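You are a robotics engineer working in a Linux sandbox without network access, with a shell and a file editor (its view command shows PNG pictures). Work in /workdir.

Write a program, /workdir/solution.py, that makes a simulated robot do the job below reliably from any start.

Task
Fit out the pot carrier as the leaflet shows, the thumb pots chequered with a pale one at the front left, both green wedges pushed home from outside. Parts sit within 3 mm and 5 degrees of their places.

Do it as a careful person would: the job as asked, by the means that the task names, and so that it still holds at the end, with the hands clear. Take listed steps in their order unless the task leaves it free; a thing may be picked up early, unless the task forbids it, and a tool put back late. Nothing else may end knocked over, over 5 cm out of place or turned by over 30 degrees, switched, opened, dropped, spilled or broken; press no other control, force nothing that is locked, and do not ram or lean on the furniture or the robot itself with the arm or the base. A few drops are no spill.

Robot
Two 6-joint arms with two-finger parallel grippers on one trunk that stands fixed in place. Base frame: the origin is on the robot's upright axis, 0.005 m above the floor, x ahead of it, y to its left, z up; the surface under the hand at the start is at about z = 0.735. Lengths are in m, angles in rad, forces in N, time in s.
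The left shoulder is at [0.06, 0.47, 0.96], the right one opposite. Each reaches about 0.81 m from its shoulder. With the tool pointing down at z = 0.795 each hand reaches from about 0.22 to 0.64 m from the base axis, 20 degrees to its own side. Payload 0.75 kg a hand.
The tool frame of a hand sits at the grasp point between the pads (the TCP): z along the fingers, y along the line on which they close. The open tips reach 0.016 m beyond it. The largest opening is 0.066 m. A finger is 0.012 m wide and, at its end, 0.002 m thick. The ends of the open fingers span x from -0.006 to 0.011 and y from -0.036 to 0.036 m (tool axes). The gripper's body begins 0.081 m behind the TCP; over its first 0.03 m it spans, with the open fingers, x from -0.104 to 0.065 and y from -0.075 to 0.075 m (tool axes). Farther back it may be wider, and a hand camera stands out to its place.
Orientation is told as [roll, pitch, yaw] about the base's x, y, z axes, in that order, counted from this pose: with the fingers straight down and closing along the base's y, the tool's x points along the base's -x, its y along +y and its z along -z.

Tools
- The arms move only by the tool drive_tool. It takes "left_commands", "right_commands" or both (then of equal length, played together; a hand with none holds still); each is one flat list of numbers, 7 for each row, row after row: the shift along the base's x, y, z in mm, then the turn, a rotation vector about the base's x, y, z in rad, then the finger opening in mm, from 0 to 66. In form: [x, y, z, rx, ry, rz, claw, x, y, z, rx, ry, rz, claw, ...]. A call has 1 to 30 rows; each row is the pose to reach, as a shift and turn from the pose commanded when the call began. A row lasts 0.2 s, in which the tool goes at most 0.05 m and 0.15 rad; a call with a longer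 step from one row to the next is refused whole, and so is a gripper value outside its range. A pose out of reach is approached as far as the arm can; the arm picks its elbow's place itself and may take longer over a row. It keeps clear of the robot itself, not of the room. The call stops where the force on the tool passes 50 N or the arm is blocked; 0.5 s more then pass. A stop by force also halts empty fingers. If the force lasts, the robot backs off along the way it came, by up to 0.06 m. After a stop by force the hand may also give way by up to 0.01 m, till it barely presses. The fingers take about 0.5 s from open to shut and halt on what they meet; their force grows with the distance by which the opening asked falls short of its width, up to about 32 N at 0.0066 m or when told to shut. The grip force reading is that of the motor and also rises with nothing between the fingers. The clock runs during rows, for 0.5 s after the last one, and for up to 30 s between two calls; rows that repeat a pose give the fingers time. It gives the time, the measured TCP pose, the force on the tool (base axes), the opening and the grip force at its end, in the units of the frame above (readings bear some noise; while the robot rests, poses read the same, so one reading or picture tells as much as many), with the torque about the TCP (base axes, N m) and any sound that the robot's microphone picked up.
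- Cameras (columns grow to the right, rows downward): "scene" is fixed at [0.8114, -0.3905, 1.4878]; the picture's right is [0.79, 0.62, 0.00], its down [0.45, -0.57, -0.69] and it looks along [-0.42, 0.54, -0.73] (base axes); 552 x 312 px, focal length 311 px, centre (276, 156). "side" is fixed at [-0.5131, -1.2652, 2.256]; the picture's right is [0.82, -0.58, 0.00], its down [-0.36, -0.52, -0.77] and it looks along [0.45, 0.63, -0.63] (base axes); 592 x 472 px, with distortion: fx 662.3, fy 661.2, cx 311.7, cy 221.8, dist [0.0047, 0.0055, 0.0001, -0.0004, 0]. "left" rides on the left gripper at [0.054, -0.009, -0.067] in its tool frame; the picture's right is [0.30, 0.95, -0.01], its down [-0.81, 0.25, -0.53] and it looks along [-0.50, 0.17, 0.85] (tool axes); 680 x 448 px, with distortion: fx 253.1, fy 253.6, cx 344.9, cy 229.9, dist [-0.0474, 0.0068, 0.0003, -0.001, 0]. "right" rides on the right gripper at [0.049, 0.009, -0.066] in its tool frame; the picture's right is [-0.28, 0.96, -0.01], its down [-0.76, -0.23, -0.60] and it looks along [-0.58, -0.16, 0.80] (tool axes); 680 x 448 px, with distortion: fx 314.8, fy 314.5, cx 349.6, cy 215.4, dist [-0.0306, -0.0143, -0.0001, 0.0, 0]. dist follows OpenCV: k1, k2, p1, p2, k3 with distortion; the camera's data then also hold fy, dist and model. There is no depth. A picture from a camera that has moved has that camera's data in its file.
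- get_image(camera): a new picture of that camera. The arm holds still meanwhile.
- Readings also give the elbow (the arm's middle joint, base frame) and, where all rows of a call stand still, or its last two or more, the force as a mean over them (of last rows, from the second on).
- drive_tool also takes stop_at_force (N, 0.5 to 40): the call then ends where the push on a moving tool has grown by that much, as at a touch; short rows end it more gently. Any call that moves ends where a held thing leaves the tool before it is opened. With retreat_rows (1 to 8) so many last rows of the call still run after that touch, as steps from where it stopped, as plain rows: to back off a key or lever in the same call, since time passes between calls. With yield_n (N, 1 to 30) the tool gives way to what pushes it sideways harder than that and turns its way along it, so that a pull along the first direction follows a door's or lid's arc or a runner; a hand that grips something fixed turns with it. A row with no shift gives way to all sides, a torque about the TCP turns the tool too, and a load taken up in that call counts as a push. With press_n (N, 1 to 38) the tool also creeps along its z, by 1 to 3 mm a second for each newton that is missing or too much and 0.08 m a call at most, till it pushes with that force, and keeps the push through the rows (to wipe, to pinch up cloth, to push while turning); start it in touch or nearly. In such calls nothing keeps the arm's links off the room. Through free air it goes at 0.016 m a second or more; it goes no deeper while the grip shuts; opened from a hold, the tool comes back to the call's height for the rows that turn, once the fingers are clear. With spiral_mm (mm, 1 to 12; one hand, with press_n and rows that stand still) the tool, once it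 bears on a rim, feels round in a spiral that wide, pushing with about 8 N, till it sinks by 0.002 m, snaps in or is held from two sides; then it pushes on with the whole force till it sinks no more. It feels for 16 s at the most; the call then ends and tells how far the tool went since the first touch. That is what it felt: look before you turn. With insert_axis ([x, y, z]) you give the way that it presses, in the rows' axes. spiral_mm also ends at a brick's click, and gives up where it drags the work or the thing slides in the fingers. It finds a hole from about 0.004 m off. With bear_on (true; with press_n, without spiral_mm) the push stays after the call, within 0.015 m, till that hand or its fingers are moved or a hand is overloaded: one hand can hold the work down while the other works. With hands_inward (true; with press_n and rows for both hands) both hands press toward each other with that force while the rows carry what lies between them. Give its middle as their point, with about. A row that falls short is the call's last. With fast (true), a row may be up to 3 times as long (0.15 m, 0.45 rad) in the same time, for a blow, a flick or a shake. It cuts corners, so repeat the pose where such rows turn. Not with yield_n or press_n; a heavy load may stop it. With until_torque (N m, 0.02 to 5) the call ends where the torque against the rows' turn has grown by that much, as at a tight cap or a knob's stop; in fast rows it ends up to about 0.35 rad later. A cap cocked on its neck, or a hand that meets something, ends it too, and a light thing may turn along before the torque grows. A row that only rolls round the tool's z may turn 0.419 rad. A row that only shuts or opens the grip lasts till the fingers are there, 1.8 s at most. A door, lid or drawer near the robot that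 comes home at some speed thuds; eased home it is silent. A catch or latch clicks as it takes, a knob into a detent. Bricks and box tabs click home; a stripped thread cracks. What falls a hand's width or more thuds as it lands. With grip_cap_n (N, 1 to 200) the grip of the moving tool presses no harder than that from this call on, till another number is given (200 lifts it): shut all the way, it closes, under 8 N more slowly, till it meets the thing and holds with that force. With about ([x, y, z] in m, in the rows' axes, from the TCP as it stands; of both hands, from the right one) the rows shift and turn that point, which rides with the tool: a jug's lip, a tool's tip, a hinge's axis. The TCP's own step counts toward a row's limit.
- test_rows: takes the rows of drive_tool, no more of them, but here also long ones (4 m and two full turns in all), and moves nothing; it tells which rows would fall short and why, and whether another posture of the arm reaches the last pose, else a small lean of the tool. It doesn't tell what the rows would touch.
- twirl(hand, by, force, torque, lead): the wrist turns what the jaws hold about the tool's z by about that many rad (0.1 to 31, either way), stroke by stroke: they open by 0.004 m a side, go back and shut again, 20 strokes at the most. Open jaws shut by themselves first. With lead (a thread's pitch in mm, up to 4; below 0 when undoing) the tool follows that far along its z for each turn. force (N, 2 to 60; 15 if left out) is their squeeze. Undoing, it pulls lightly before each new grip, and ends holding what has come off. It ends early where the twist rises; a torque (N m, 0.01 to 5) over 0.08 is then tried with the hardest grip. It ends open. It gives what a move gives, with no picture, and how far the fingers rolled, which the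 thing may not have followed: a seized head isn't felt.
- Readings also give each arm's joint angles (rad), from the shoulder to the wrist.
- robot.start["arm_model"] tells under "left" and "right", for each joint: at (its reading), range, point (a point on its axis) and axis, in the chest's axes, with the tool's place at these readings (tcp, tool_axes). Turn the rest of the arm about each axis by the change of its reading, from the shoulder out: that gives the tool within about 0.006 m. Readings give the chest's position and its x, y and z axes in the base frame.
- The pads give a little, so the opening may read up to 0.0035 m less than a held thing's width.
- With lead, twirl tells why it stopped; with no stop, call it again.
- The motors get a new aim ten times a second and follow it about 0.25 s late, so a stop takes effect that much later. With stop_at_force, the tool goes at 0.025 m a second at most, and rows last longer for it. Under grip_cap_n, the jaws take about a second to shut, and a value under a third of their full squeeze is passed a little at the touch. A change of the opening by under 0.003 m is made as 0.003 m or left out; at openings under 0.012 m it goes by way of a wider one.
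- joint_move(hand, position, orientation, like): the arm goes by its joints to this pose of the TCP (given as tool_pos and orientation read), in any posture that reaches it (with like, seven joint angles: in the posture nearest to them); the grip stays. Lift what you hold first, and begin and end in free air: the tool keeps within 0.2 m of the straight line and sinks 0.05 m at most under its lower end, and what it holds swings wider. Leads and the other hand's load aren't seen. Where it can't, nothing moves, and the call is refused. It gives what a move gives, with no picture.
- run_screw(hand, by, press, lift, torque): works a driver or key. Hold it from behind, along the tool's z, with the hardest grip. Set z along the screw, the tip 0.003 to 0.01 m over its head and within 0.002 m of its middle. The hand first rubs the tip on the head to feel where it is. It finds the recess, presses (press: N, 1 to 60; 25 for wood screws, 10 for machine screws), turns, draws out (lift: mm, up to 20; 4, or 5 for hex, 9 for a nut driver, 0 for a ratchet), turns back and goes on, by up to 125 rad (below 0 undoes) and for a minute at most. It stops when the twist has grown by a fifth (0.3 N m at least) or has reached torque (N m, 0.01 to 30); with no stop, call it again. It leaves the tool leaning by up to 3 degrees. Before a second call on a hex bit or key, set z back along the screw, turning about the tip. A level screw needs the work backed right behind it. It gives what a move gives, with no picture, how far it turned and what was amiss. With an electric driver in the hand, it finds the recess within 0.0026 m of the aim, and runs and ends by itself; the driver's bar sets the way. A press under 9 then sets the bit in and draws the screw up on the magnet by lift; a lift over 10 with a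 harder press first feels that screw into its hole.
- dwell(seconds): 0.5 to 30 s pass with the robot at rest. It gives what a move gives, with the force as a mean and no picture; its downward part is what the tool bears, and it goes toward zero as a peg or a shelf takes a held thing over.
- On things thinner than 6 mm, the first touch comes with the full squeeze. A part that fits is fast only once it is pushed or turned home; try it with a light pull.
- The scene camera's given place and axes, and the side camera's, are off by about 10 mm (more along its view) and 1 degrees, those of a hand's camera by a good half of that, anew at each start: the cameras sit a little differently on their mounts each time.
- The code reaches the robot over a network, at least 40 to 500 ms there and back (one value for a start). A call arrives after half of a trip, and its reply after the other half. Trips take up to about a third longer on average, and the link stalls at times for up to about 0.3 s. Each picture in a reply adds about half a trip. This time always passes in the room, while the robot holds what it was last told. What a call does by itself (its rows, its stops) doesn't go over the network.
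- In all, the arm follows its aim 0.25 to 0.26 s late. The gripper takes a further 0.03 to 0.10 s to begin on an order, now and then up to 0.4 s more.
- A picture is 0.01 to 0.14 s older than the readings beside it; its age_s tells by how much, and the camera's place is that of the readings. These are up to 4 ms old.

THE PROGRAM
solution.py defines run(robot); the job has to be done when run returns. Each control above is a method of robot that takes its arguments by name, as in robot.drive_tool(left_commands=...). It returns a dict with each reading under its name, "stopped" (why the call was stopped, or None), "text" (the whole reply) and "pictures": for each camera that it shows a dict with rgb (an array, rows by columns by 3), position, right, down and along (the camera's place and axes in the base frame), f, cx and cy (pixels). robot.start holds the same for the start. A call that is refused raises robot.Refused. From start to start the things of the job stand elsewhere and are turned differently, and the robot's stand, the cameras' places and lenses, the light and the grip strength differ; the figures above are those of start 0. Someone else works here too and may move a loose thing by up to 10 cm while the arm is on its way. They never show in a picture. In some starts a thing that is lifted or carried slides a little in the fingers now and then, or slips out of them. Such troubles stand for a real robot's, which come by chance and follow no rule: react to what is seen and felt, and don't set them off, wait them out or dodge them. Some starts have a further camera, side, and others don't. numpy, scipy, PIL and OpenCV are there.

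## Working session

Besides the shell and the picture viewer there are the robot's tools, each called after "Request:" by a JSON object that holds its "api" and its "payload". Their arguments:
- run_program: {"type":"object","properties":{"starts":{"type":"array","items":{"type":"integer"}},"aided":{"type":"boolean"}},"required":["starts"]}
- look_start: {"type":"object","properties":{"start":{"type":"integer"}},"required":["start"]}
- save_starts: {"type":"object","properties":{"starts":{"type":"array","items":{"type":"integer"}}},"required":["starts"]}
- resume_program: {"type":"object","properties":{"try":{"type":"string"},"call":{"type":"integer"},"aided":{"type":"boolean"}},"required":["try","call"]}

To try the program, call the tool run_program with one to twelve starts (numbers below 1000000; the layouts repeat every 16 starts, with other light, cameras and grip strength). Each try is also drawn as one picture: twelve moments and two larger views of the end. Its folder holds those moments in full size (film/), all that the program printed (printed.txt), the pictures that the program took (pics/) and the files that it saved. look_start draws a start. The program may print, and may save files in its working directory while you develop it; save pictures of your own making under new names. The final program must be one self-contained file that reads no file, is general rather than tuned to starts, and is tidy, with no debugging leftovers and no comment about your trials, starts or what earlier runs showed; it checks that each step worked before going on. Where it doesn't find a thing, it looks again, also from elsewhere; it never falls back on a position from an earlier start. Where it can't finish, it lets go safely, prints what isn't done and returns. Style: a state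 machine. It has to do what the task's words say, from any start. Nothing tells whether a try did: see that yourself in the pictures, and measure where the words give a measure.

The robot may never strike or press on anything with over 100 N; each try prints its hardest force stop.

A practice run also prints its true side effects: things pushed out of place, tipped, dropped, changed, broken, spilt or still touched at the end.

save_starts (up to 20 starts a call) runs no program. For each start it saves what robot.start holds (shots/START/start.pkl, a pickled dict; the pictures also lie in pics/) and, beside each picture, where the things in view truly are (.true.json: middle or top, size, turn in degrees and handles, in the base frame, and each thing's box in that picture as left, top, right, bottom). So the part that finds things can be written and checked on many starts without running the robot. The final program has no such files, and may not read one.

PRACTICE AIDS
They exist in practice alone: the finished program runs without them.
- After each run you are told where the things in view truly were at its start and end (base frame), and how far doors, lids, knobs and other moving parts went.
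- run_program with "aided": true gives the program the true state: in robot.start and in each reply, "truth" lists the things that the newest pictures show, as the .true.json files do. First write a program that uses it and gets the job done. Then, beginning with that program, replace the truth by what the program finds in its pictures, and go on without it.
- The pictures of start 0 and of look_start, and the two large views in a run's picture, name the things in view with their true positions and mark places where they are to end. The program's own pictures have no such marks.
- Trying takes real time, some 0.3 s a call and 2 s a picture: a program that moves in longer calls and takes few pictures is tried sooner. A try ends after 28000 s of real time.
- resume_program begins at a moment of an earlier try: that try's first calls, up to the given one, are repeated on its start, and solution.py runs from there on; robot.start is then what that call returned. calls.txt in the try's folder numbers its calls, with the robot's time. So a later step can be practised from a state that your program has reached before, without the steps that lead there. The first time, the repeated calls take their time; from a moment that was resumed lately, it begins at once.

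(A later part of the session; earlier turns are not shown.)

```bash
cd /workdir && cat env.sh && wc -l src/*.py dev/*.py && ls
```

```text
export OMP_NUM_THREADS=1 OPENBLAS_NUM_THREADS=1
export PYTHONPATH=/workdir/dev:$PYTHONPATH
   250 src/a_geom.py
   200 src/b_parts.py
   268 src/c_vision.py
   347 src/d_world.py
   212 src/e_search.py
   132 src/e_space.py
   177 src/f_arms.py
   336 src/g_plan.py
   147 src/h_eyes.py
   484 src/i_job.py
    10 dev/alltruth.py
    64 dev/base0.py
     6 dev/build.py
    19 dev/car1.py
    17 dev/car2.py
    15 dev/car3.py
    18 dev/dry.py
     8 dev/ed.py
    13 dev/feeds.py
    22 dev/fing1.py
    20 dev/fing2.py
    31 dev/fing3.py
    14 dev/fv.py
    12 dev/grip1.py
    24 dev/grip2.py
    54 dev/hooks.py
    30 dev/kin1.py
    14 dev/ld.py
  2553 dev/lib.py
    89 dev/mfit.py
    12 dev/mont.py
    21 dev/ov.py
    34 dev/parts1.py
    12 dev/plot.py
    34 dev/pot1.py
    31 dev/pot2.py
    24 dev/rec.py
    13 dev/rp.py
    14 dev/skip.py
    26 dev/t_car.py
    24 dev/t_ekf.py
    21 dev/t_find.py
    16 dev/t_fing.py
    15 dev/t_force.py
    14 dev/t_fric.py
    20 dev/t_grip.py
    13 dev/t_grip2.py
    17 dev/t_grip3.py
    20 dev/t_ik.py
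    13 dev/t_ik2.py
    12 dev/t_ik3.py
    21 dev/t_mask.py
    25 dev/t_met.py
    11 dev/t_met2.py
    18 dev/t_miss.py
    11 dev/t_ov.py
    38 dev/t_plan.py
    25 dev/t_play.py
    13 dev/t_scenes.py
    14 dev/t_shade.py
     8 dev/t_show.py
    14 dev/t_sign.py
    25 dev/t_stand.py
    12 dev/top.py
    29 dev/tr.py
    15 dev/tv.py
     9 dev/v4.py
    18 dev/why.py
    18 dev/x_body.py
    29 dev/x_hop.py
    30 dev/x_survey.py
  6375 total
dev
env.sh
pics
runs
scenes
shots
snaps.pkl
solution.py
src
start0
trace.txt
v
```

```bash
cd /workdir && cat src/i_job.py
```

```text
# ---------------------------------------------------------------- the job

class State(enum.Enum):
    SURVEY = "survey"
    CHOOSE = "choose"
    SEARCH = "search"
    APPROACH = "approach"
    GRIP = "grip"
    SLIDE = "slide"
    LIFT = "lift"
    CARRY = "carry"
    ENTER = "enter"
    FEED = "feed"
    RELEASE = "release"
    CHECK = "check"
    RECOVER = "recover"
    REVIEW = "review"
    FINISH = "finish"
    END = "end"


class Fitter:
    """The state machine: each state is a method that returns the next state."""

    def __init__(self, robot):
        self.robot, self.scene = robot, Scene(robot.start)
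        self.arms = {hand: Arm(robot, self.scene, hand) for hand in self.scene.hands.values()}
        self.eyes = Eyes(self.scene, self.arms)
        self.carrier = self.carrier_place = self.seat = self.move = self.watcher = None
        self.seats, self.done, self.reviewed, self.last_seen = [], set(), set(), None
        self.dither, self.random = np.zeros(6), np.random.default_rng(0)
        self.troubles = self.searches = self.returns = 0

    def run(self):
        state = State.SURVEY
        while state is not State.END:
            try:
                state = getattr(self, state.value)()
            except (Trouble, self.robot.Refused) as trouble:
                state = self.after_trouble(state, trouble)
        undone = [seat.name for seat in self.seats if seat not in self.done]
        if undone or not self.seats:
            print("Not done:", ", ".join(undone) or "everything, as the carrier wasn't found")
        else:
            print("The pot carrier is fitted out.")

    def after_trouble(self, state, trouble):
        print(f"{state.value}: {trouble}")
        self.troubles += 1
        if state is State.FINISH:
            return State.END
        return State.RECOVER if self.troubles < 25 else State.FINISH

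    # ------------------------------------------------------------ helpers

    @property
    def arm(self):
        return self.arms[self.move.hand]

    @property
    def holding(self):
        return self.move is not None and self.scene.held_by(self.move.hand) is not None

    def loose_parts(self, seat):
        parts = [part for part in self.scene.of_kind(seat.kind)
                 if all(part is not other.part for other in self.seats)]
        if seat.pale is None or not parts:
            return parts
        shades = {pot: np.median(pot.shades) for pot in self.scene.of_kind("pot") if pot.shades}
        middle = np.mean(np.percentile(list(shades.values()), (20, 80)))
        return [pot for pot in parts if pot in shades and (shades[pot] > middle) == seat.pale]

    def errors(self, part, seat):
        """How far the part's leading corners are beside their way in, and have yet to go."""
        corners = np.array(list(itertools.product(*zip(part.solid.low, part.solid.high))))
        home = seat.nearest(part.place, self.scene.scale)
        goals = apply(home, corners * self.scene.scale)
        leading = (goals - goals.mean(0)) @ seat.way < 0
        apart = (apply(part.place, corners * self.scene.scale) - goals)[leading]
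        to_go = apart @ seat.way
        return np.abs((apart - np.outer(to_go, seat.way)) @ home[:3, :3]).max(), to_go.max()

    def beside(self):
        return self.errors(self.move.part, self.move.seat)[0]

    def way_left(self):
        return self.errors(self.move.part, self.move.seat)[1]

    def has_entered(self):
        seat = self.move.seat
        return self.beside() < 8 * MM and self.way_left() < seat.entry * self.scene.scale - 2.2 * MM

    def is_home(self, part, seat, slack=1.0):
        scale = self.scene.scale
        middle = pose(part.solid.middle * scale)
        error = offset(seat.nearest(part.place, scale) @ middle, part.place @ middle)
        return (np.linalg.norm(error[:3]) < 1.9 * MM * slack
                and np.linalg.norm(error[3:]) < 3.6 * DEG * slack
                and self.errors(part, seat)[1] < 2.2 * MM * slack)

    def tool_at_part(self, height):
        tool = self.move.grip.tool(self.move.part.place, self.move.slack)
        return shifted(tool, rise_of(tool) * height)

    def tool_for(self, height):
        """The tool's pose with the held part that far from home."""
        seat, part = self.move.seat, self.move.part
        home = nudged(seat.places(self.scene.scale)[self.move.twin], self.dither)
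        off_the_bottom = UP * (1 - seat.way[2]) * MM
        return shifted(home, seat.way * height + off_the_bottom) @ inv(part.local)

    def try_elsewhere(self):
        """Shifts and turns the aim a little, in case the pictures mislead."""
        x, y, turn = self.random.uniform(-0.7, 0.7, 3) * MM
        self.dither = np.array([x, y, 0, 0, 0, 0.6 * turn / self.move.part.solid.radius])

    def part_has_moved(self):
        way = offset(self.move.start, self.move.part.place)
        return np.linalg.norm(way[:3]) > 0.01 or np.linalg.norm(way[3:]) > 10 * DEG

    def check_hold(self):
        move = self.move
        if move.hand.gap < max(move.grip.width - 0.009, 0.0008):
            self.lose(move.part)
            raise Trouble(f"the {move.part.kind} is not in the fingers")

    def unseat(self, part):
        for seat in self.seats:
            if seat.part is part:
                seat.part = None
                self.done.discard(seat)

    def lose(self, part):
        self.unseat(part)
        self.last_seen = part.place[:3, 3]
        if part is not self.carrier:
            self.scene.remove(part)

    def post_watcher(self):
        """Takes the other hand to where its camera sees the part go in."""
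        move, seat, other = self.move, self.move.seat, self.scene.other_hand(self.move.hand)
        entering = self.tool_for(seat.entry / 2) @ move.part.local
        keep_off = [shape for height in (0, seat.entry + 0.05)
                    for shape in self.arm.shapes(self.tool_for(height))]
        posted = seat.tight and self.eyes.go_see_part(other, move.part, entering, 0.22, 55,
                                                      keep_off=keep_off)
        self.watcher = other if posted else None

    def watch(self):
        """Measures the part against its seat, from its own hand and from the other."""
        part, base = self.move.part, self.move.seat.parent
        if self.holding:
            self.check_hold()
            self.scene.loosen(part, jolt(part) / 25 ** 2)
        self.scene.loosen(self.carrier, jolt(self.carrier) / 20 ** 2)
        bases = [base] if base in self.scene.bodies else []
        self.eyes.look(self.move.hand, *bases, part, second=self.watcher)
        if self.holding and bases and max(part.misses, base.misses) > 1:
            raise Trouble(f"the {part.kind} can't be seen against the {base.kind}")

    def let_go(self):
        """Takes the load off the arm, opens the fingers and draws them up; where the part was."""
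        move, arm = self.move, self.arm
        arm.follow([move.hand.read], touching=True)
        place = move.part.place
        arm.set_claw(min(OPEN, max(move.grip.width, move.hand.gap) + LET_GO))
        arm.glide(shifted(move.hand.place, UP * 0.04), 0.01)
        return place

    def replan_put(self, give_up):
        """Fits the move to how the part now sits in the fingers; if need be it is set aside."""
        move, scene = self.move, self.scene
        planner, grip = Planner(scene, move.part), copy.copy(move.grip)
        grip.local = inv(move.part.local)
        seats = [] if give_up else [move.seat]
        if move.part.kind == "sign":
            seats += [Seat("stand", "sign", stand, pose(UP * STAND_FLOOR * MM),
                           [STAND_HIGH - STAND_FLOOR]) for stand in scene.of_kind("stand")]
        for seat in seats:
            twin = planner.put(move.hand, grip, seat, lenient=True)[1]
            if twin is not None:
                move.seat, move.twin = seat, twin
                return
        stop = planner.best_stop({(move.hand, grip): 0})[1]
        if stop is None:
            raise Trouble(f"there is no place to set the {move.part.kind} down")
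        move.seat, move.twin = stop, 0

    def set_down_here(self):
        """Lowers the held part onto whatever is under it, and lets go."""
        hand, part = self.move.hand, self.move.part
        others, tool = self.scene.shapes([part]), hand.place
        while room_for(self.scene, self.arm.shapes(tool), others, 0.002) > 0.001:
            tool = shifted(tool, -UP * 0.002)
        self.arm.glide(tool, touching=True)
        self.let_go()
        self.lose(part)

    # ------------------------------------------------------------ states

    def survey(self):
        """Looks the table over and finds the carrier and the parts."""
        scene, pictures = self.scene, []
        with scene.looking_back():
            for name, hand in scene.hands.items():
                picture = scene.take_in(hand, self.robot.start["pictures"][name])
                scene.see_fingers(picture)
                hand.table_hue = picture.table_hue
                pictures.append(picture)
        self.eyes.map_ground(pictures)
        for scatter in (0, 0.04, 0.08):
            pictures += self.eyes.scan_table(scatter)
            with scene.looking_back():
                self.carrier = find_carrier(scene, pictures)
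            if self.carrier:
                self.eyes.settle(pictures)
                self.eyes.find_missing(pictures)
                self.seats, self.carrier_place = leaflet_steps(self.carrier), self.carrier.place
                return State.CHOOSE
        return State.FINISH

    def choose(self):
        """Plans the next move toward the first step of the leaflet that isn't done."""
        seat = self.seat = next((seat for seat in self.seats if seat not in self.done), None)
        if self.carrier.misses > 1:
            return State.SEARCH
        if (seat is None or seat.kind == "handle") and not self.done <= self.reviewed:
            return State.REVIEW
        if seat is None:
            return self.choose_way_back()
        if len(self.scene.of_kind(seat.kind)) < COUNTS[seat.kind]:
            return State.SEARCH
        self.searches = 0
        parts = [seat.part] if seat.part else self.loose_parts(seat)
        self.move = plan_move(self.scene, parts, seat)[1] if parts else None
        seat.tries += 1
        if self.move is None or seat.tries > 10:
            print(f"There is no way left to fit the {seat.name}.")
            return State.FINISH
        return State.APPROACH

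    def choose_way_back(self):
        """Has the carrier slid back if it has come far from where it stood."""
        way = offset(self.carrier.place, self.carrier_place)
        self.returns += 1
        if self.returns > 3 or (np.hypot(*way[:2]) < 0.038 and abs(way[5]) < 23 * DEG):
            return State.FINISH
        places = [nudged(self.carrier.place, way * share) for share in (0.8, 1)]
        self.move = best_of(plan_slides(self.scene, self.carrier, places))[1]
        return State.APPROACH if self.move else State.FINISH

    def search(self):
        """Looks for what is missing, first round where it was last seen, then everywhere."""
        self.searches += 1
        if self.searches > 6:
            print("A part is nowhere to be seen.")
            return State.FINISH
        near, self.last_seen, before = self.last_seen, None, self.carrier.place
        if self.carrier.misses > 1:
            pictures = self.eyes.scan_round(before[:3, 3])
            with self.scene.looking_back():
                if not refind_carrier(self.scene, pictures, self.carrier):
                    return State.SEARCH
            self.carrier_place = self.carrier.place @ inv(before) @ self.carrier_place
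            self.eyes.map_ground(pictures)
        else:
            self.eyes.find_missing(self.eyes.scan_table(0.04) if near is None
                                   else self.eyes.scan_round(near))
        return State.CARRY if self.holding else State.CHOOSE

    def approach(self):
        """Brings the open hand over the part, and sees that this is still there."""
        move, arm = self.move, self.arm
        hand, part = move.hand, move.part
        self.eyes.make_room(hand)
        self.watcher, self.dither = None, np.zeros(6)
        arm.open_aloft(move.opening)
        arm.go_above(self.tool_at_part(0.03))
        self.eyes.look(hand, part, wide=True)
        if not (part.parent.seen if part.seen is None else part.seen):
            if not self.eyes.inspect(hand, part, 1):
                self.lose(part)
                raise Trouble(f"the {part.kind} is no longer where it was")
            arm.open_aloft(move.opening)
        if self.part_has_moved():
            return State.CHOOSE
        arm.reach(self.tool_at_part(0.03))
        return State.GRIP

    def grip(self):
        """Takes the fingers down round the part by sight, and shuts them."""
        move, arm = self.move, self.arm
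        for tries in range(9):
            self.eyes.look(move.hand, move.part)
            if move.part.misses or move.part.parent.misses or self.part_has_moved():
                raise Trouble(f"the {move.part.kind} has moved")
            goal = self.tool_at_part(0) @ AT_PINCH
            height = (move.hand.place @ AT_PINCH - goal)[:3, 3] @ rise_of(goal)
            miss = np.abs(offset(self.tool_at_part(height) @ AT_PINCH, move.hand.place @ AT_PINCH)[:3])
            ease = MM * (1 + max(0, tries - 2) / 3)
            if abs(height) < 1.7 * ease and (miss < np.array([2, 1.4, 2]) * ease).all():
                arm.set_claw(0)
                return State.SLIDE if move.part is self.carrier else State.LIFT
            astride = (miss < np.array([4, 2.2, 4]) * (ease + MM * (height < 0.01))).all()
            arm.glide(self.tool_at_part(0 if astride else 0.025), 0.008)
        raise Trouble(f"the fingers don't get round the {move.part.kind}")

    def slide(self):
        """Draws the carrier over the table by its tenon."""
        move, scene, carrier = self.move, self.scene, self.carrier
        start, goal = carrier.place, move.seat.places(scene.scale)[0]
        hold = inv(start) @ move.hand.place
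        steps = int(np.linalg.norm(((goal - start) @ hold)[:3, 3]) / 0.02) + 1
        for step in range(steps):
            before = inv(move.hand.place) @ carrier.place
            self.arm.glide(between(start, goal, (step + 1) / steps) @ hold, 0.004, touching=True)
            guess = move.hand.place @ before
            scene.put(carrier, scene.table, flat_pose(*guess[:2, 3], scene.table_z, yaw_of(guess)),
                      jolt(carrier))
            self.eyes.look(move.hand, carrier)
        self.let_go()
        scene.loosen(carrier, jolt(carrier))
        self.eyes.inspect(move.hand, carrier, 1)
        self.reviewed.clear()
        return State.CHOOSE

    def lift(self):
        """Lifts the part and sees how it sits in the fingers; one that is in its seat stays."""
        move, scene = self.move, self.scene
        hand, part, seat = move.hand, move.part, move.seat
        in_seat = seat.part is part and self.has_entered()
        way_out = next((each.way for each in self.seats if each.part is part), UP)
        miss = offset(self.tool_at_part(0) @ AT_PINCH, hand.place @ AT_PINCH) * (1, 0, 1, 0, 1, 0)
        squared = nudged(hand.place @ AT_PINCH, -miss) @ inv(move.grip.local @ AT_PINCH)
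        unsquared = offset(squared, part.place) * 0.3
        self.unseat(part)
        scene.put(part, hand, squared, np.outer(unsquared, unsquared))
        scene.loosen(part, jolt(part) / 6 + about_pinch(part, doubt(0.12, 0.25)))
        self.check_hold()
        if in_seat:
            move.twin = seat.twin_of(part.place)
            self.post_watcher()
            self.watch()
            return State.FEED if seat.tight else State.ENTER
        self.arm.glide(shifted(hand.place, way_out * 0.04), 0.01, touching=True)
        self.check_hold()
        self.eyes.look(hand, part)
        return State.CARRY

    def carry(self):
        """Brings the part to just before its seat."""
        move, arm = self.move, self.arm
        self.replan_put(give_up=move.troubles > 1)
        seat, self.dither = move.seat, np.zeros(6)
        clear = seat.entry + 0.018
        arm.go_above(self.tool_for(clear))
        self.check_hold()
        self.eyes.look(move.hand, self.carrier, move.part, wide=True)
        if seat.parent.misses:
            self.eyes.inspect(move.hand, seat.parent, 1)
            raise Trouble(f"the {seat.parent.kind} has moved")
        self.post_watcher()
        arm.reach(shifted(self.tool_for(clear), UP * (1 - seat.way[2]) * 0.012))
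        self.watch()
        return State.ENTER

    def enter(self):
        """Lines the part up and dips it into its seat, again and again till it is in."""
        move, seat = self.move, self.move.seat
        gate = seat.entry * self.scene.scale * seat.tight
        from_above = seat.way[2] > 0.5
        self.arm.hop(self.tool_for(gate + 5 * MM))
        self.watch()
        for tries in range(9):
            if not from_above and self.beside() < (1.7 + 0.1 * tries) * MM:
                return State.FEED
            if seat.tight and tries > 2:
                self.try_elsewhere()
            depth = -5 if not from_above else 5 if seat.tight else 1.2
            self.arm.hop(self.tool_for(gate - depth * MM), touching=from_above)
            self.watch()
            if seat.tight and from_above and self.has_entered():
                return State.FEED
            if not seat.tight and self.way_left() < (1.3 + 0.3 * tries) * MM:
                if seat is not self.seat or self.is_home(move.part, seat, 0.7 + 0.06 * tries):
                    return State.RELEASE
        raise Trouble(f"the {move.part.kind} won't go in")

    def feed(self):
        """Pushes the part home by steps, and eases off where it sticks."""
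        gates, stalls = self.move.seat.gates * self.scene.scale, 0
        while (left := self.way_left()) > 0.8 * MM and stalls < 5:
            height = max(left - (0.008 if stalls else 0.016), -1.5 * MM,
                         *(gate - 6 * MM for gate in gates if gate < left + 1.5 * MM))
            self.arm.glide(self.tool_for(height), 0.004, touching=True)
            self.watch()
            if self.way_left() > 0.7 * left + 0.3 * height:
                if self.way_left() < 1.6 * MM:
                    break
                stalls += 1
                self.try_elsewhere()
                self.arm.glide(self.tool_for(self.way_left() + 2.5 * MM), touching=True)
                self.watch()
        if not self.has_entered():
            raise Trouble(f"the {self.move.part.kind} won't go in")
        return State.RELEASE

    def release(self):
        move, scene = self.move, self.scene
        scene.put(move.part, move.seat.parent, self.let_go(), doubt((0.2, 0.2, 0.6), 0.3))
        move.seat.part = move.part
        for body in scene.bodies:
            if body is move.part or body.parent is self.carrier:
                scene.loosen(body, jolt(body) / (5 if body is move.part else 20))
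        return State.CHECK

    def check(self):
        """Sees whether the part sits in its place, from more sides where one look leaves doubt."""
        seat, part = self.move.seat, self.move.part
        self.watch()
        if seat is self.seat:
            self.done.add(seat)
            self.reviewed.discard(seat)
            if not (part.seen and self.is_home(part, seat, 0.85)):
                self.look_closer(self.move.hand, seat)
        return State.CHOOSE

    def look_closer(self, hand, seat, slack=1.0):
        self.done.discard(seat)
        self.eyes.make_room(hand)
        if not self.eyes.inspect(hand, seat.part, 2):
            self.lose(seat.part)
            raise Trouble(f"the {seat.name} doesn't show in its seat")
        if self.is_home(seat.part, seat, slack):
            self.done.add(seat)

    def recover(self):
        """Backs the hands out after trouble; a held part gets another try or is set aside."""
        move = self.move
        if self.holding:
            move.troubles += 1
            if move.troubles > 4:
                self.set_down_here()
            else:
                back = move.seat.entry + 0.02 - self.way_left()
                if back > 0 and self.beside() < 0.02:
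                    self.arm.glide(shifted(move.hand.place, move.seat.way * back), touching=True)
                self.arm.rise()
                self.eyes.make_room(move.hand)
                self.check_hold()
                self.eyes.look(move.hand, self.carrier, move.part, wide=True)
                return State.SEARCH if self.carrier.misses > 1 else State.CARRY
        for arm in self.arms.values():
            if arm.claw < arm.hand.gap - 0.002:
                arm.set_claw(min(OPEN, arm.hand.gap + LET_GO))
            arm.rise()
        return State.CHOOSE if self.seats else State.SURVEY

    def review(self):
        """Looks over what stands out of the carrier, and takes back any step that has not held."""
        hand = self.eyes.nearest_hand(self.carrier.place[:3, 3])
        seats = [seat for seat in self.seats if seat in self.done and "divider" not in seat.kind]
        self.reviewed = set(self.done)
        self.eyes.make_room(hand)
        self.eyes.inspect(hand, self.carrier, 2, [seat.part for seat in seats])
        for seat in seats:
            if seat.part.misses or not self.is_home(seat.part, seat, 1.15):
                self.look_closer(hand, seat, 1.2)
        return State.CHOOSE

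    def finish(self):
        if self.holding:
            self.set_down_here()
        for arm in self.arms.values():
            arm.rise()
        for arm in self.arms.values():
            arm.park()
        return State.END


def run(robot):
    Fitter(robot).run()
```

```bash
cd /workdir && cat dev/hooks.py dev/skip.py dev/rec.py dev/build.py dev/tv.py dev/rp.py
```

```text
# ---- dev hooks (logging only)
import pickle as _pk2, time as _tm2
_LOG = open('trace.txt', 'w'); _SN = open('snaps.pkl', 'wb'); _F = []
def _say(*a): print(REC.n, *a, file=_LOG, flush=True)
def _wrap(cls, name, before=None, after=None):
    f = getattr(cls, name)
    def g(self, *a, **k):
        if before: before(self, *a, **k)
        r = f(self, *a, **k)
        if after: after(self, r, *a, **k)
        return r
    setattr(cls, name, g)
def _err(part, seat, scale):
    m = pose(part.solid.middle * scale); e = offset(seat.nearest(part.place, scale) @ m, part.place @ m)
    return '[%.1f %.1f %.1f | %.1f %.1f %.1f]' % (*e[:3] / MM, *e[3:] / DEG)
def _after_look(self, p, hand, *focus, wide=False, second=None):
    sc = self.scene; F = _F[0]
    fit = [b for b in sc.bodies if b.fits and b.fits[0].picture.n >= p.n]
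    s = ' '.join('%s%s%s' % (b.kind[:2], '' if b.seen else '!', ','.join('%s%.0f/%d' % (f.picture.hand.name[0] if second else '', 100 * f.share, f.count) for f in b.fits)) for b in fit if b in focus or not b.seen or b.kind == 'stand' and not wide)
    m = F.move
    if m and m.part in focus:
        if F.state in ('approach', 'grip'):
            e = offset(m.grip.tool(m.part.place, m.slack) @ pose(PINCH), m.hand.place @ pose(PINCH)); s += ' tool[%.1f %.1f %.1f | %.1f %.1f %.1f]' % (*e[:3] / MM, *e[3:] / DEG)
        elif m.seat: s += ' ' + _err(m.part, m.seat, sc.scale)
        if m.part.parent is m.hand:
            e = offset(pose(PINCH), m.part.local @ m.grip.local @ pose(PINCH)); s += ' in[%.1f %.1f %.1f | %.1f %.1f %.1f] gap %.1f' % (*e[:3] / MM, *e[3:] / DEG, m.hand.gap / MM)
        if F.carrier in focus: s += ' car %.1f %.1f %.1f' % (*F.carrier.place[:2, 3] / MM, yaw_of(F.carrier.place) / DEG)
    _say('  look', hand.name[0], s)
    for n, h in ((p.n, hand), (p.n + 1, second))[:2 if second else 1]: _pk2.dump(dict(n=n, scale=sc.scale, camera=h.camera.place, hands={h.name: (h.place, h.gap) for h in sc.hands.values()}, table_z=sc.table_z, bodies=[(b.kind, b.place, b in fit and b.seen) for b in sc.bodies]), _SN); _SN.flush()
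_wrap(Arm, 'snap', after=lambda s, p: setattr(p, 'n', REC.n))
_wrap(Eyes, 'look', after=_after_look)
_wrap(Fitter, '__init__', after=lambda s, *a: _F.append(s))
def _state(name):
    def before(s):
        s.state = name; m = s.move
        _say(name.upper().replace('APPROACH', 'PICK'), *([s.seat and s.seat.name, '->', m.seat.name, m.hand.name, 'at', m.part.place[:3, 3].round(3), 'x %.0f tilt %.0f slack %.0f open %.0f' % (m.grip.point[0] / MM, np.arccos(np.clip(-m.grip.local[2, 2], -1, 1)) / DEG, m.slack / DEG, m.opening / MM)] if name == 'approach' else []), 'cpu %.0f' % _tm2.process_time())
        if name in ('choose', 'finish', 'recover'):
            try: _pk2.dump(_plain(s), open('scene%04d.pkl' % REC.n, 'wb'))
            except Exception as e: _say('dump failed', e)
    return before
def _plain(s):
    sc = s.scene; g = sc.ground
    return dict(scale=sc.scale, table=sc.table.local, ground=dict(height=g.height.astype(np.float16), seen_past=g.seen_past, wall=g.wall),
                hands={n: dict(errors=h.errors, read=h.read, gap=h.gap, mount=h.camera.local, hue=h.table_hue) for n, h in sc.hands.items()},
                bodies=[(b.kind, b.place, getattr(b.parent, 'kind', None) or b.parent.name, b.shades, next((t.name for t in s.seats if t.part is b), None)) for b in sc.bodies], done=[t.name for t in s.done])
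for _s in State:
    if hasattr(Fitter, _s.value): _wrap(Fitter, _s.value, before=_state(_s.value))
_wrap(Fitter, 'after_trouble', before=lambda s, st, t: _say('TROUBLE', t))
_wrap(Scene, '_fit_as_moved', after=lambda s, r, b, *a: r and _say('   moved', b.kind[:2], (r.step[:3] / MM).round(1), (r.step[3:6] / DEG).round(1)))
_wrap(Eyes, 'go_see', after=lambda s, r, h, *a, **k: r or _say('NOTE no viewpoint', h.name))
_wrap(Fitter, 'replan_put', before=lambda s, **k: setattr(s, '_was', s.move.seat), after=lambda s, r, **k: s._was is s.move.seat or _say('NOTE aside'))
_wrap(Fitter, 'look_closer', before=lambda s, h, t, *a: _say('NOTE closer', t.name, _err(t.part, t, s.scene.scale)))

# ---- dev: skip seats that fail, to learn about the later steps
_choose = Fitter.choose
def _choose2(s):
    s.troubles = 0
    while True:
        seat = next((t for t in s.seats if t not in s.done), None)
        if seat is None: return _choose(s)
        seat.visits = getattr(seat, 'visits', 0) + 1
        r = _choose(s) if seat.visits < 9 and seat.tries < 6 else State.FINISH
        if r is not State.FINISH: return r
        _say('NOTE skip', seat.name); print('skip', seat.name); s.done.add(seat); s.searches = 0
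        COUNTS[seat.kind] = len(s.scene.of_kind(seat.kind))
Fitter.choose = _choose2


# ---- dev recorder
import pickle as _pk, time as _tm, traceback as _tb
np.set_printoptions(suppress=True, linewidth=200)
class _Rec:
    def __init__(s, robot):
        s.r = robot; s.start = robot.start; s.Refused = robot.Refused; s.f = open('log.pkl', 'wb'); s.n = 0; s.wall = 0
        s.put('start', {}, robot.start)
    def put(s, name, kw, r):
        e = {k: v for k, v in r.items() if k != 'pictures'}
        e['pictures'] = {c: {k: v for k, v in p.items() if k != 'rgb'} for c, p in r.get('pictures', {}).items()}
        e.update(call=name, kw=kw, n=s.n); _pk.dump(e, s.f); s.f.flush()
    def __getattr__(s, name):
        def f(**kw):
            t = _tm.time(); s.n += 1; r = getattr(s.r, name)(**kw); s.wall += _tm.time() - t; s.put(name, kw, r); return r
        return f
_run = run
def run(robot):
    global REC
    REC = _Rec(robot); t = _tm.time()
    try: _run(REC)
    except Exception: print(_tb.format_exc()[-1500:])
    print('calls', REC.n, 'wall %.0f robot %.0f cpu %.0f' % (_tm.time() - t, REC.wall, _tm.process_time()))
import glob,sys
def source(extra=()):
    return ''.join(open(f).read() for f in sorted(glob.glob('/workdir/src/*.py'))+list(extra))
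if __name__=='__main__':
    open('/workdir/dev/lib.py','w').write(source())
    if len(sys.argv)>1: open('/workdir/solution.py','w').write(source([a for a in sys.argv[1:] if a!='final']))
# tv.py run start [from to] : compact trace
import sys,re,glob
d=glob.glob(f'/workdir/runs/{int(sys.argv[1]):03d}_start{sys.argv[2]}')[0];a,b=(int(sys.argv[3]),int(sys.argv[4])) if len(sys.argv)>3 else (0,10**6)
last={}
def same(m):
    k=m.group(1);v=[float(x) for x in re.findall(r'-?\d+\.\d',m.group(0))]
    if k in last and max(abs(x-y) for x,y in zip(v,last[k]))<.55: return ''
    last[k]=v;return m.group(0)
for l in open(d+'/trace.txt'):
    n=int(l.split()[0])
    if len(sys.argv)<=3 and not re.search('PICK|TROUBLE|SEARCH|PRESS|REVIEW|FINISH|HAND|NOTE',l): continue
    if not a<=n<=b: continue
    l=re.sub(r'(in)\[.*?\]',same,l);l=re.sub(r'(gap) \S+',same,l);l=re.sub(r'(car) \S+ \S+ \S+',same,l)
    l=re.sub(r'PICK (.*) -> \1',r'PICK \1',l).replace('/420','');l=re.sub(r' ca(,?[lr]?[89]\d(/\d+)?)+ ',' ',l)
    print(re.sub(r' +',' ',re.sub(r'cpu \d+|look|at the |divider','',l)).replace(' 0.',' .').replace('-0.','-.').replace('[0.','[.').replace(' | ','|').strip()[:150])
import pickle,glob,cv2,os
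def load(run,start=''):
    d=glob.glob(f'/workdir/runs/{int(run):03d}_start{start if start!="" else "*"}')[0];f=open(d+'/log.pkl','rb');L=[]
    while True:
        try: L.append(pickle.load(f))
        except Exception: break
    fs=sorted(glob.glob(d+'/pics/*.png'),key=lambda f:int(os.path.basename(f).split('_')[0]))
    L[0]['files']={c:f'{d}/pics/000_{c}.png' for c in L[0]['pictures']};fs=[f for f in fs if not os.path.basename(f).startswith('000_')]
    for e,f in zip([e for e in L if e['call']=='get_image'],fs): e['files']={e['kw']['camera']:f}
    L[0]['start']=int(d.split('start')[-1].split('_')[0]);L[0]['dir']=d
    return L
def full(e):
    return {**e,'pictures':{c:{**p,'rgb':cv2.imread(e['files'][c])[:,:,::-1].copy()} for c,p in e['pictures'].items()}}
```

```bash
cd /workdir && cat src/f_arms.py src/h_eyes.py
```

```text
# ---------------------------------------------------------------- moving the arms

OPEN = 0.066
OVER_ALL = 0.18
SWING = np.array([0.008, 0, 0.012, 0.012, 0, 0.016])
MOST_LAG = np.array([0.04, 0.06, 0.06, 0.2, 0.08, 0.2])


class Trouble(Exception):
    """A step didn't work out."""


class Arm:
    """Drives one hand. Poses are true ones, unless they are called readings or aims."""

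    def __init__(self, robot, scene, hand):
        self.robot, self.scene, self.hand, self.chain = robot, scene, hand, hand.chain
        self.aim, self.claw, self.lag = hand.read, OPEN, np.zeros(6)
        self.rest = pose(self.chain.shoulder * (1, 0.85, 1) + (0.24, 0, 0.08), DOWN)

    def send(self, aims, **options):
        """Plays the aims row by row; False if the arm was stopped."""
        while aims:
            aims = self.rows_through(aims)
            batch, aims = aims[:30], aims[30:]
            rows = [[*(aim[:3, 3] - self.aim[:3, 3]) / MM,
                     *rot_log(aim[:3, :3] @ self.aim[:3, :3].T), self.claw / MM] for aim in batch]
            options[self.hand.name + "_commands"] = np.ravel(rows).tolist()
            reply = self.robot.drive_tool(**options)
            for name, hand in self.scene.hands.items():
                hand.gap = reply[name + "_finger_gap"]
                self.scene.set_reading(hand, read_pose(reply, name))
            fell_short = reply["stopped"] or "out of reach" in reply["text"]
            self.aim = self.hand.read if fell_short else batch[-1]
            if reply["stopped"]:
                return False
        return True

    def rows_through(self, aims):
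        """The aims, with more put between them where a step is too long for one row."""
        rows = []
        for a, b in zip([self.aim] + aims, aims):
            way = offset(a, b)
            count = int(max(np.linalg.norm(way[:3]) / 0.048, np.linalg.norm(way[3:]) / 0.145)) + 1
            rows += [between(a, b, (k + 1) / count) for k in range(count)]
        return rows

    def play(self, q):
        """How far each joint's aim must lead it before friction lets it move."""
        reach = np.hypot(*(self.chain.tool(q)[:2, 3] - self.chain.shoulder[:2]))
        return np.array([2.3, 1 + 27 * reach, 4, 1.2, 2, 2]) / 1000

    def aim_for(self, q, push):
        return self.chain.drawn_in(self.chain.tool(q + self.lag + self.play(q) * push), 0.603)

    def learn_lag(self, wanted, gain):
        self.lag = np.clip(self.lag + gain * (wanted - self.hand.q), -MOST_LAG, MOST_LAG)

    def follow(self, readings, touching=False, **options):
        """Goes through the readings, with each joint's aim led by its play and its lag."""
        path = np.array([self.hand.q] + [self.chain.joints(r) for r in readings])
        steps = np.diff(path, axis=0)
        pushes = np.clip(np.r_[steps[:1], steps] / 0.002, -1, 1)
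        aims = [self.aim_for(q, push) for q, push in zip(path, pushes)]
        if not self.send(aims, **options):
            return False
        if not touching:
            self.learn_lag(path[-1], 0.8 if np.abs(steps).sum() > 0.3 else 0.4)
        return True

    def glide(self, goal, step=0.012, **options):
        """Goes straight to a pose."""
        return self.follow(self.line(self.hand.place, goal, step) or [self.hand.read], **options)

    def hop(self, goal, touching=False):
        """Comes down onto a pose with every joint arriving from the same side as ever.

        Friction then leaves the same error each time, which the lag makes up for.
        """
        hand = self.hand
        path = np.array([self.chain.joints(hand.reading_for(shifted(goal, UP * height * MM)))
                         for height in (13, 13, 13, 13, 13, 13, 8, 4, 0)])
        down = np.clip((path[-1] - path[0]) / 0.002, -1, 1) * (0, 1, 1, 0, 1, 0)
        path[2:4] += SWING
        if not self.send([self.aim_for(q, down if k > 3 else -down) for k, q in enumerate(path)]):
            raise Trouble(f"the {hand.name} arm was stopped on its way down")
        miss = (goal - hand.place)[:3, 3] * (1, 1, not touching)
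        wanted = hand.reading_for(pose(hand.place[:3, 3] + miss, goal[:3, :3]))
        self.learn_lag(self.chain.joints(wanted), 0.9 if np.linalg.norm(miss) > 0.9 * MM else 0.6)

    def shapes(self, tool):
        held = self.scene.held_by(self.hand)
        load = [self.scene.shape(held, tool @ held.local)] if held else []
        return self.chain.shapes(tool, max(self.hand.gap, self.claw)) + load

    def _way_to(self, goal):
        """Readings along the lowest way that is free: up, across by the joints, and down."""
        scene, hand, chain = self.scene, self.hand, self.chain
        things, arm = scene.shapes([scene.held_by(hand)]), scene.other_hand(hand).shapes()
        ends = [hand.place, goal]

        def room(tool):
            shapes = self.shapes(tool)
            return min(room_for(scene, shapes, things, 0.03), clearance(shapes, arm, 0.045) / 1.5)

        def wanted(tool):
            ways = [np.linalg.norm((tool - end)[:2, 3]) + 0.1 * np.linalg.norm(offset(tool, end)[3:])
                    for end in ends]
            return min(0.028, *(0.7 * r - 0.002 + 0.3 * way for r, way in zip(rooms, ways)))

        rooms = [room(end) for end in ends]
        far = np.linalg.norm((goal - hand.place)[:2, 3]) > 0.07
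        least = max(self.above(end)[2, 3] for end in ends) if far else min(goal[2, 3], hand.place[2, 3])
        pulls = [(self.rest - end)[:3, 3] * (0.4, 0.4, 0) for end in ends]
        for drawn, height in itertools.product(((0, 0), (1, 0), (0, 1), (1, 1)),
                                               least + np.array([0, 0.03, 0.06, 0.11, 0.17, 0.24])):
            tops = [shifted(end, UP * max(0, height - end[2, 3]) + pull * share)
                    for end, pull, share in zip(ends, pulls, drawn)]
            a, b = (chain.joints(chain.drawn_in(hand.reading_for(top), 0.595)) for top in tops)
            count = int(np.abs((b - a) * (2, 2, 2, 1, 1, 1)).max() / 0.12) + 1
            way = (self.line(ends[0], tops[0], 0.03)
                   + [chain.tool(q) for q in np.linspace(a, b, count + 1)[1:]]
                   + self.line(tops[1], ends[1], 0.03))
            if all(room(tool) >= wanted(tool) for tool in map(hand.true_pose, way)):
                return way
        return None

    def line(self, start, goal, step):
        way = offset(start, goal)
        count = int(np.ceil((np.linalg.norm(way[:3]) + 0.15 * np.linalg.norm(way[3:])) / step - 1e-6))
        return [self.chain.drawn_in(self.hand.reading_for(between(start, goal, (k + 1) / count)))
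                for k in range(count)]

    def travel(self, goal):
        """Goes through free air; False if no way is free."""
        way = self._way_to(goal)
        if way and not self.follow(way):
            raise Trouble(f"the {self.hand.name} arm was stopped on its way")
        return way is not None

    def reach(self, goal):
        if not self.travel(goal):
            raise Trouble(f"the {self.hand.name} arm has no free way")

    def above(self, tool):
        """The pose over this one at which the hand and its load are higher than any part."""
        lowest = min(shape.corners()[:, 2].min() for shape in self.shapes(tool))
        lift = max(0, self.scene.table_z + OVER_ALL - lowest)
        return self.chain.drawn_in(shifted(tool, UP * lift), 0.585)

    def rise(self):
        top = self.above(self.hand.place)
        if top[2, 3] > self.hand.place[2, 3] + 0.015:
            self.glide(top, 0.03)

    def go_above(self, goal):
        self.reach(self.above(goal))

    def park(self):
        if np.linalg.norm(offset(self.hand.place, self.rest)) > 0.1:
            self.reach(self.rest)

    def open_aloft(self, opening):
        """Has the fingers go to this opening during the next move, once they are in free air."""
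        if opening > self.claw:
            self.rise()
        self.claw = opening

    def set_claw(self, opening):
        self.claw = opening
        self.send([self.aim] * 4)

    def snap(self):
        name = self.hand.name
        return self.scene.take_in(self.hand, self.robot.get_image(camera=name)["pictures"][name])


# ---------------------------------------------------------------- looking

def about_pinch(part, spread):
    """A covariance that is given at the finger ends, told in the held part's own axes."""
    carry = adjoint(inv(part.local) @ AT_PINCH)
    return carry @ spread @ carry.T


RACK = 0.02
SEATED_PLAY = {"long divider": doubt((0.7, 0.4, 1.5), (0.5, 0.7, 0.2)),
               "short divider": doubt((0.7, 0.4, 1.5), (0.5, 1.3, 0.4)),
               "sign": doubt((0.7, 0.4, 2), (0.7, 1, 0.7)),
               "pot": doubt((3, 3, 0.7), (0.7, 0.7, 4)),
               "handle": doubt((0.7, 0.7, 1.5), (1.5, 0.6, 0.2)),
               "wedge": doubt((3, 0.7, 1), (2, 2, 3))}


def jolt(body):
    """How far a body may have moved since it was last seen, given what holds it."""
    if isinstance(body.parent, Hand):
        return about_pinch(body, doubt((3, 0.05, 3), (0.1, 4, 0.1)) if body.kind in SLATS
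                           else doubt((3, 0.3, 3), (2, 4, 2)))
    if body.kind == "carrier":
        return doubt((3, 3, 0.05), (0.02, 0.02, 1.2))
    if body.parent.kind != "table":
        return SEATED_PLAY[body.kind]
    return in_own_axes(doubt((5, 5, 0.3), (0.5, 0.5, min(8, 0.25 / body.solid.radius))), body.place)


class Eyes:
    """Takes the hand cameras to where they can see, and keeps the scene up to date."""

    SPOTS = {"left": ((0.33, 0.18), (0.5, 0.1), (0.58, 0.25), (0.66, 0.44), (0.5, 0.5), (0.31, 0.48)),
             "right": ((0.33, -0.12), (0.55, -0.12), (0.52, 0.12), (0.35, 0.1))}

    def __init__(self, scene, arms):
        self.scene, self.arms = scene, arms
        self.random = np.random.default_rng(0)

    def look(self, hand, *focus, wide=False, second=None):
        """Takes a picture and fits the bodies in focus; if wide, all the others nearby too.

        A second hand adds its picture of the same moment.
        """
        scene, pictures = self.scene, [self.arms[h].snap() for h in (hand, second) if h]
        bases = [body.parent for body in focus if body.parent in scene.bodies]
        focus = list(dict.fromkeys([*bases, *focus]))
        near = [body for body in scene.bodies if wide and body not in focus
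                and np.linalg.norm((body.place - pictures[0].camera)[:3, 3]) < 0.42]
        for body in sorted(focus + near, key=lambda body: body.kind != "carrier"):
            body.seen = scene.see(pictures, body, jolt(body) if body in focus else None)
            if body.seen is False:
                body.seen = scene.see(pictures, body, jolt(body) * (6 if body in focus else 1))
            if body.seen:
                body.misses = 0
            elif sum(fit.count for fit in body.fits) > 80:
                body.misses += 1
        if wide:
            self.map_ground(pictures)
        return pictures[0]

    def map_ground(self, pictures):
        for picture in pictures:
            self.scene.ground.take_in(picture, self.scene.table_z)
        for body in self.scene.bodies:
            if not isinstance(body.parent, Hand):
                self.scene.ground.account_for(self.scene.shape(body), RACK * (body.kind in SLATS))

    def go_see(self, hand, points, distance, slant, **wishes):
        """Takes a hand to a viewpoint; False if there is none within its reach."""
        arm = self.arms[hand]
        if not self.scene.held_by(hand):
            arm.open_aloft(OPEN)
        tool = viewpoint(self.scene, arm, points, distance, slant, **wishes)
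        return tool is not None and arm.travel(tool)

    def make_room(self, hand):
        """Sends the other hand out of the way."""
        self.arms[self.scene.other_hand(hand)].park()

    def scan(self, hand, spots):
        """Pictures of the table round each spot, from changing sides."""
        pictures, sides = [], []
        self.make_room(hand)
        for x, y in spots:
            middle = np.array([x, y, self.scene.table_z + 0.02])
            points = middle + np.array(list(itertools.product((-0.07, 0, 0.07), (-0.1, 0, 0.1), (0,))))
            if self.go_see(hand, points, 0.33, 25, floor=0.23, unlike=[middle + s for s in sides[-2:]]):
                pictures.append(self.look(hand, wide=True))
                sides.append(pictures[-1].camera[:3, 3] - middle)
        return pictures

    def scan_table(self, scatter=0.0):
        return [picture for name, spots in self.SPOTS.items() for picture in self.scan(
            self.scene.hands[name], self.random.normal(spots, scatter))]

    def nearest_hand(self, point):
        return min(self.arms, key=lambda hand: np.linalg.norm(hand.chain.shoulder - point))

    def scan_round(self, point):
        hand, turn = self.nearest_hand(point), self.random.uniform(0, 2 * np.pi)
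        return self.scan(hand, [(point + rot_z(turn + k * np.pi / 2)[:, 0] * 0.06)[:2]
                                for k in range(4)])

    def settle(self, pictures):
        """Maps the ground anew from pictures that were taken before the arms' errors were known."""
        scene = self.scene
        scene.ground = Ground(scene.own_width)
        with scene.looking_back():
            for picture in pictures:
                scene.recall(picture)
        self.map_ground(pictures)
        scene.ground.find_wall()

    def find_missing(self, pictures):
        """Searches the pictures for all the parts that aren't known."""
        scene = self.scene
        with scene.looking_back():
            for kind, count in COUNTS.items():
                if kind == "sign" and not scene.of_kind("stand"):
                    for stand in find_parts(scene, pictures, "sign in stand", 1, [(np.eye(3), np.pi)]):
                        stand.kind = "stand"
                        scene.add(kind, shifted(stand.place, UP * STAND_FLOOR * MM),
                                  doubt((0.7, 0.4, 0.4), (1.5, 0.3, 0.5)), stand)
                missing = count - len(scene.of_kind(kind))
                if missing:
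                    find_parts(scene, pictures, kind, missing, [(np.eye(3), PERIODS.get(kind, np.pi))])
        self.map_ground([])

    def go_see_part(self, hand, part, place, distance, slant, **wishes):
        outline = self.scene.shape(part, place).outline()
        outline = outline[outline[:, 2] >= np.median(outline[:, 2])]
        return self.go_see(hand, outline[::max(1, len(outline) // 24)], distance, slant, but=[part],
                           facing=place[:3, 1] if part.kind in SLATS else None, **wishes)

    def inspect(self, hand, part, views, also=()):
        """Looks at a part from that many sides; whether it showed."""
        eyes, shown = [], 0
        for _ in range(views + 1):
            distance = 0.15 + 0.6 * part.solid.radius
            if shown < views and self.go_see_part(hand, part, part.place, distance, 35, unlike=eyes):
                picture = self.look(hand, part, *also, wide=True)
                eyes.append(picture.camera[:3, 3])
                shown += bool(part.seen)
        return shown > 0
```

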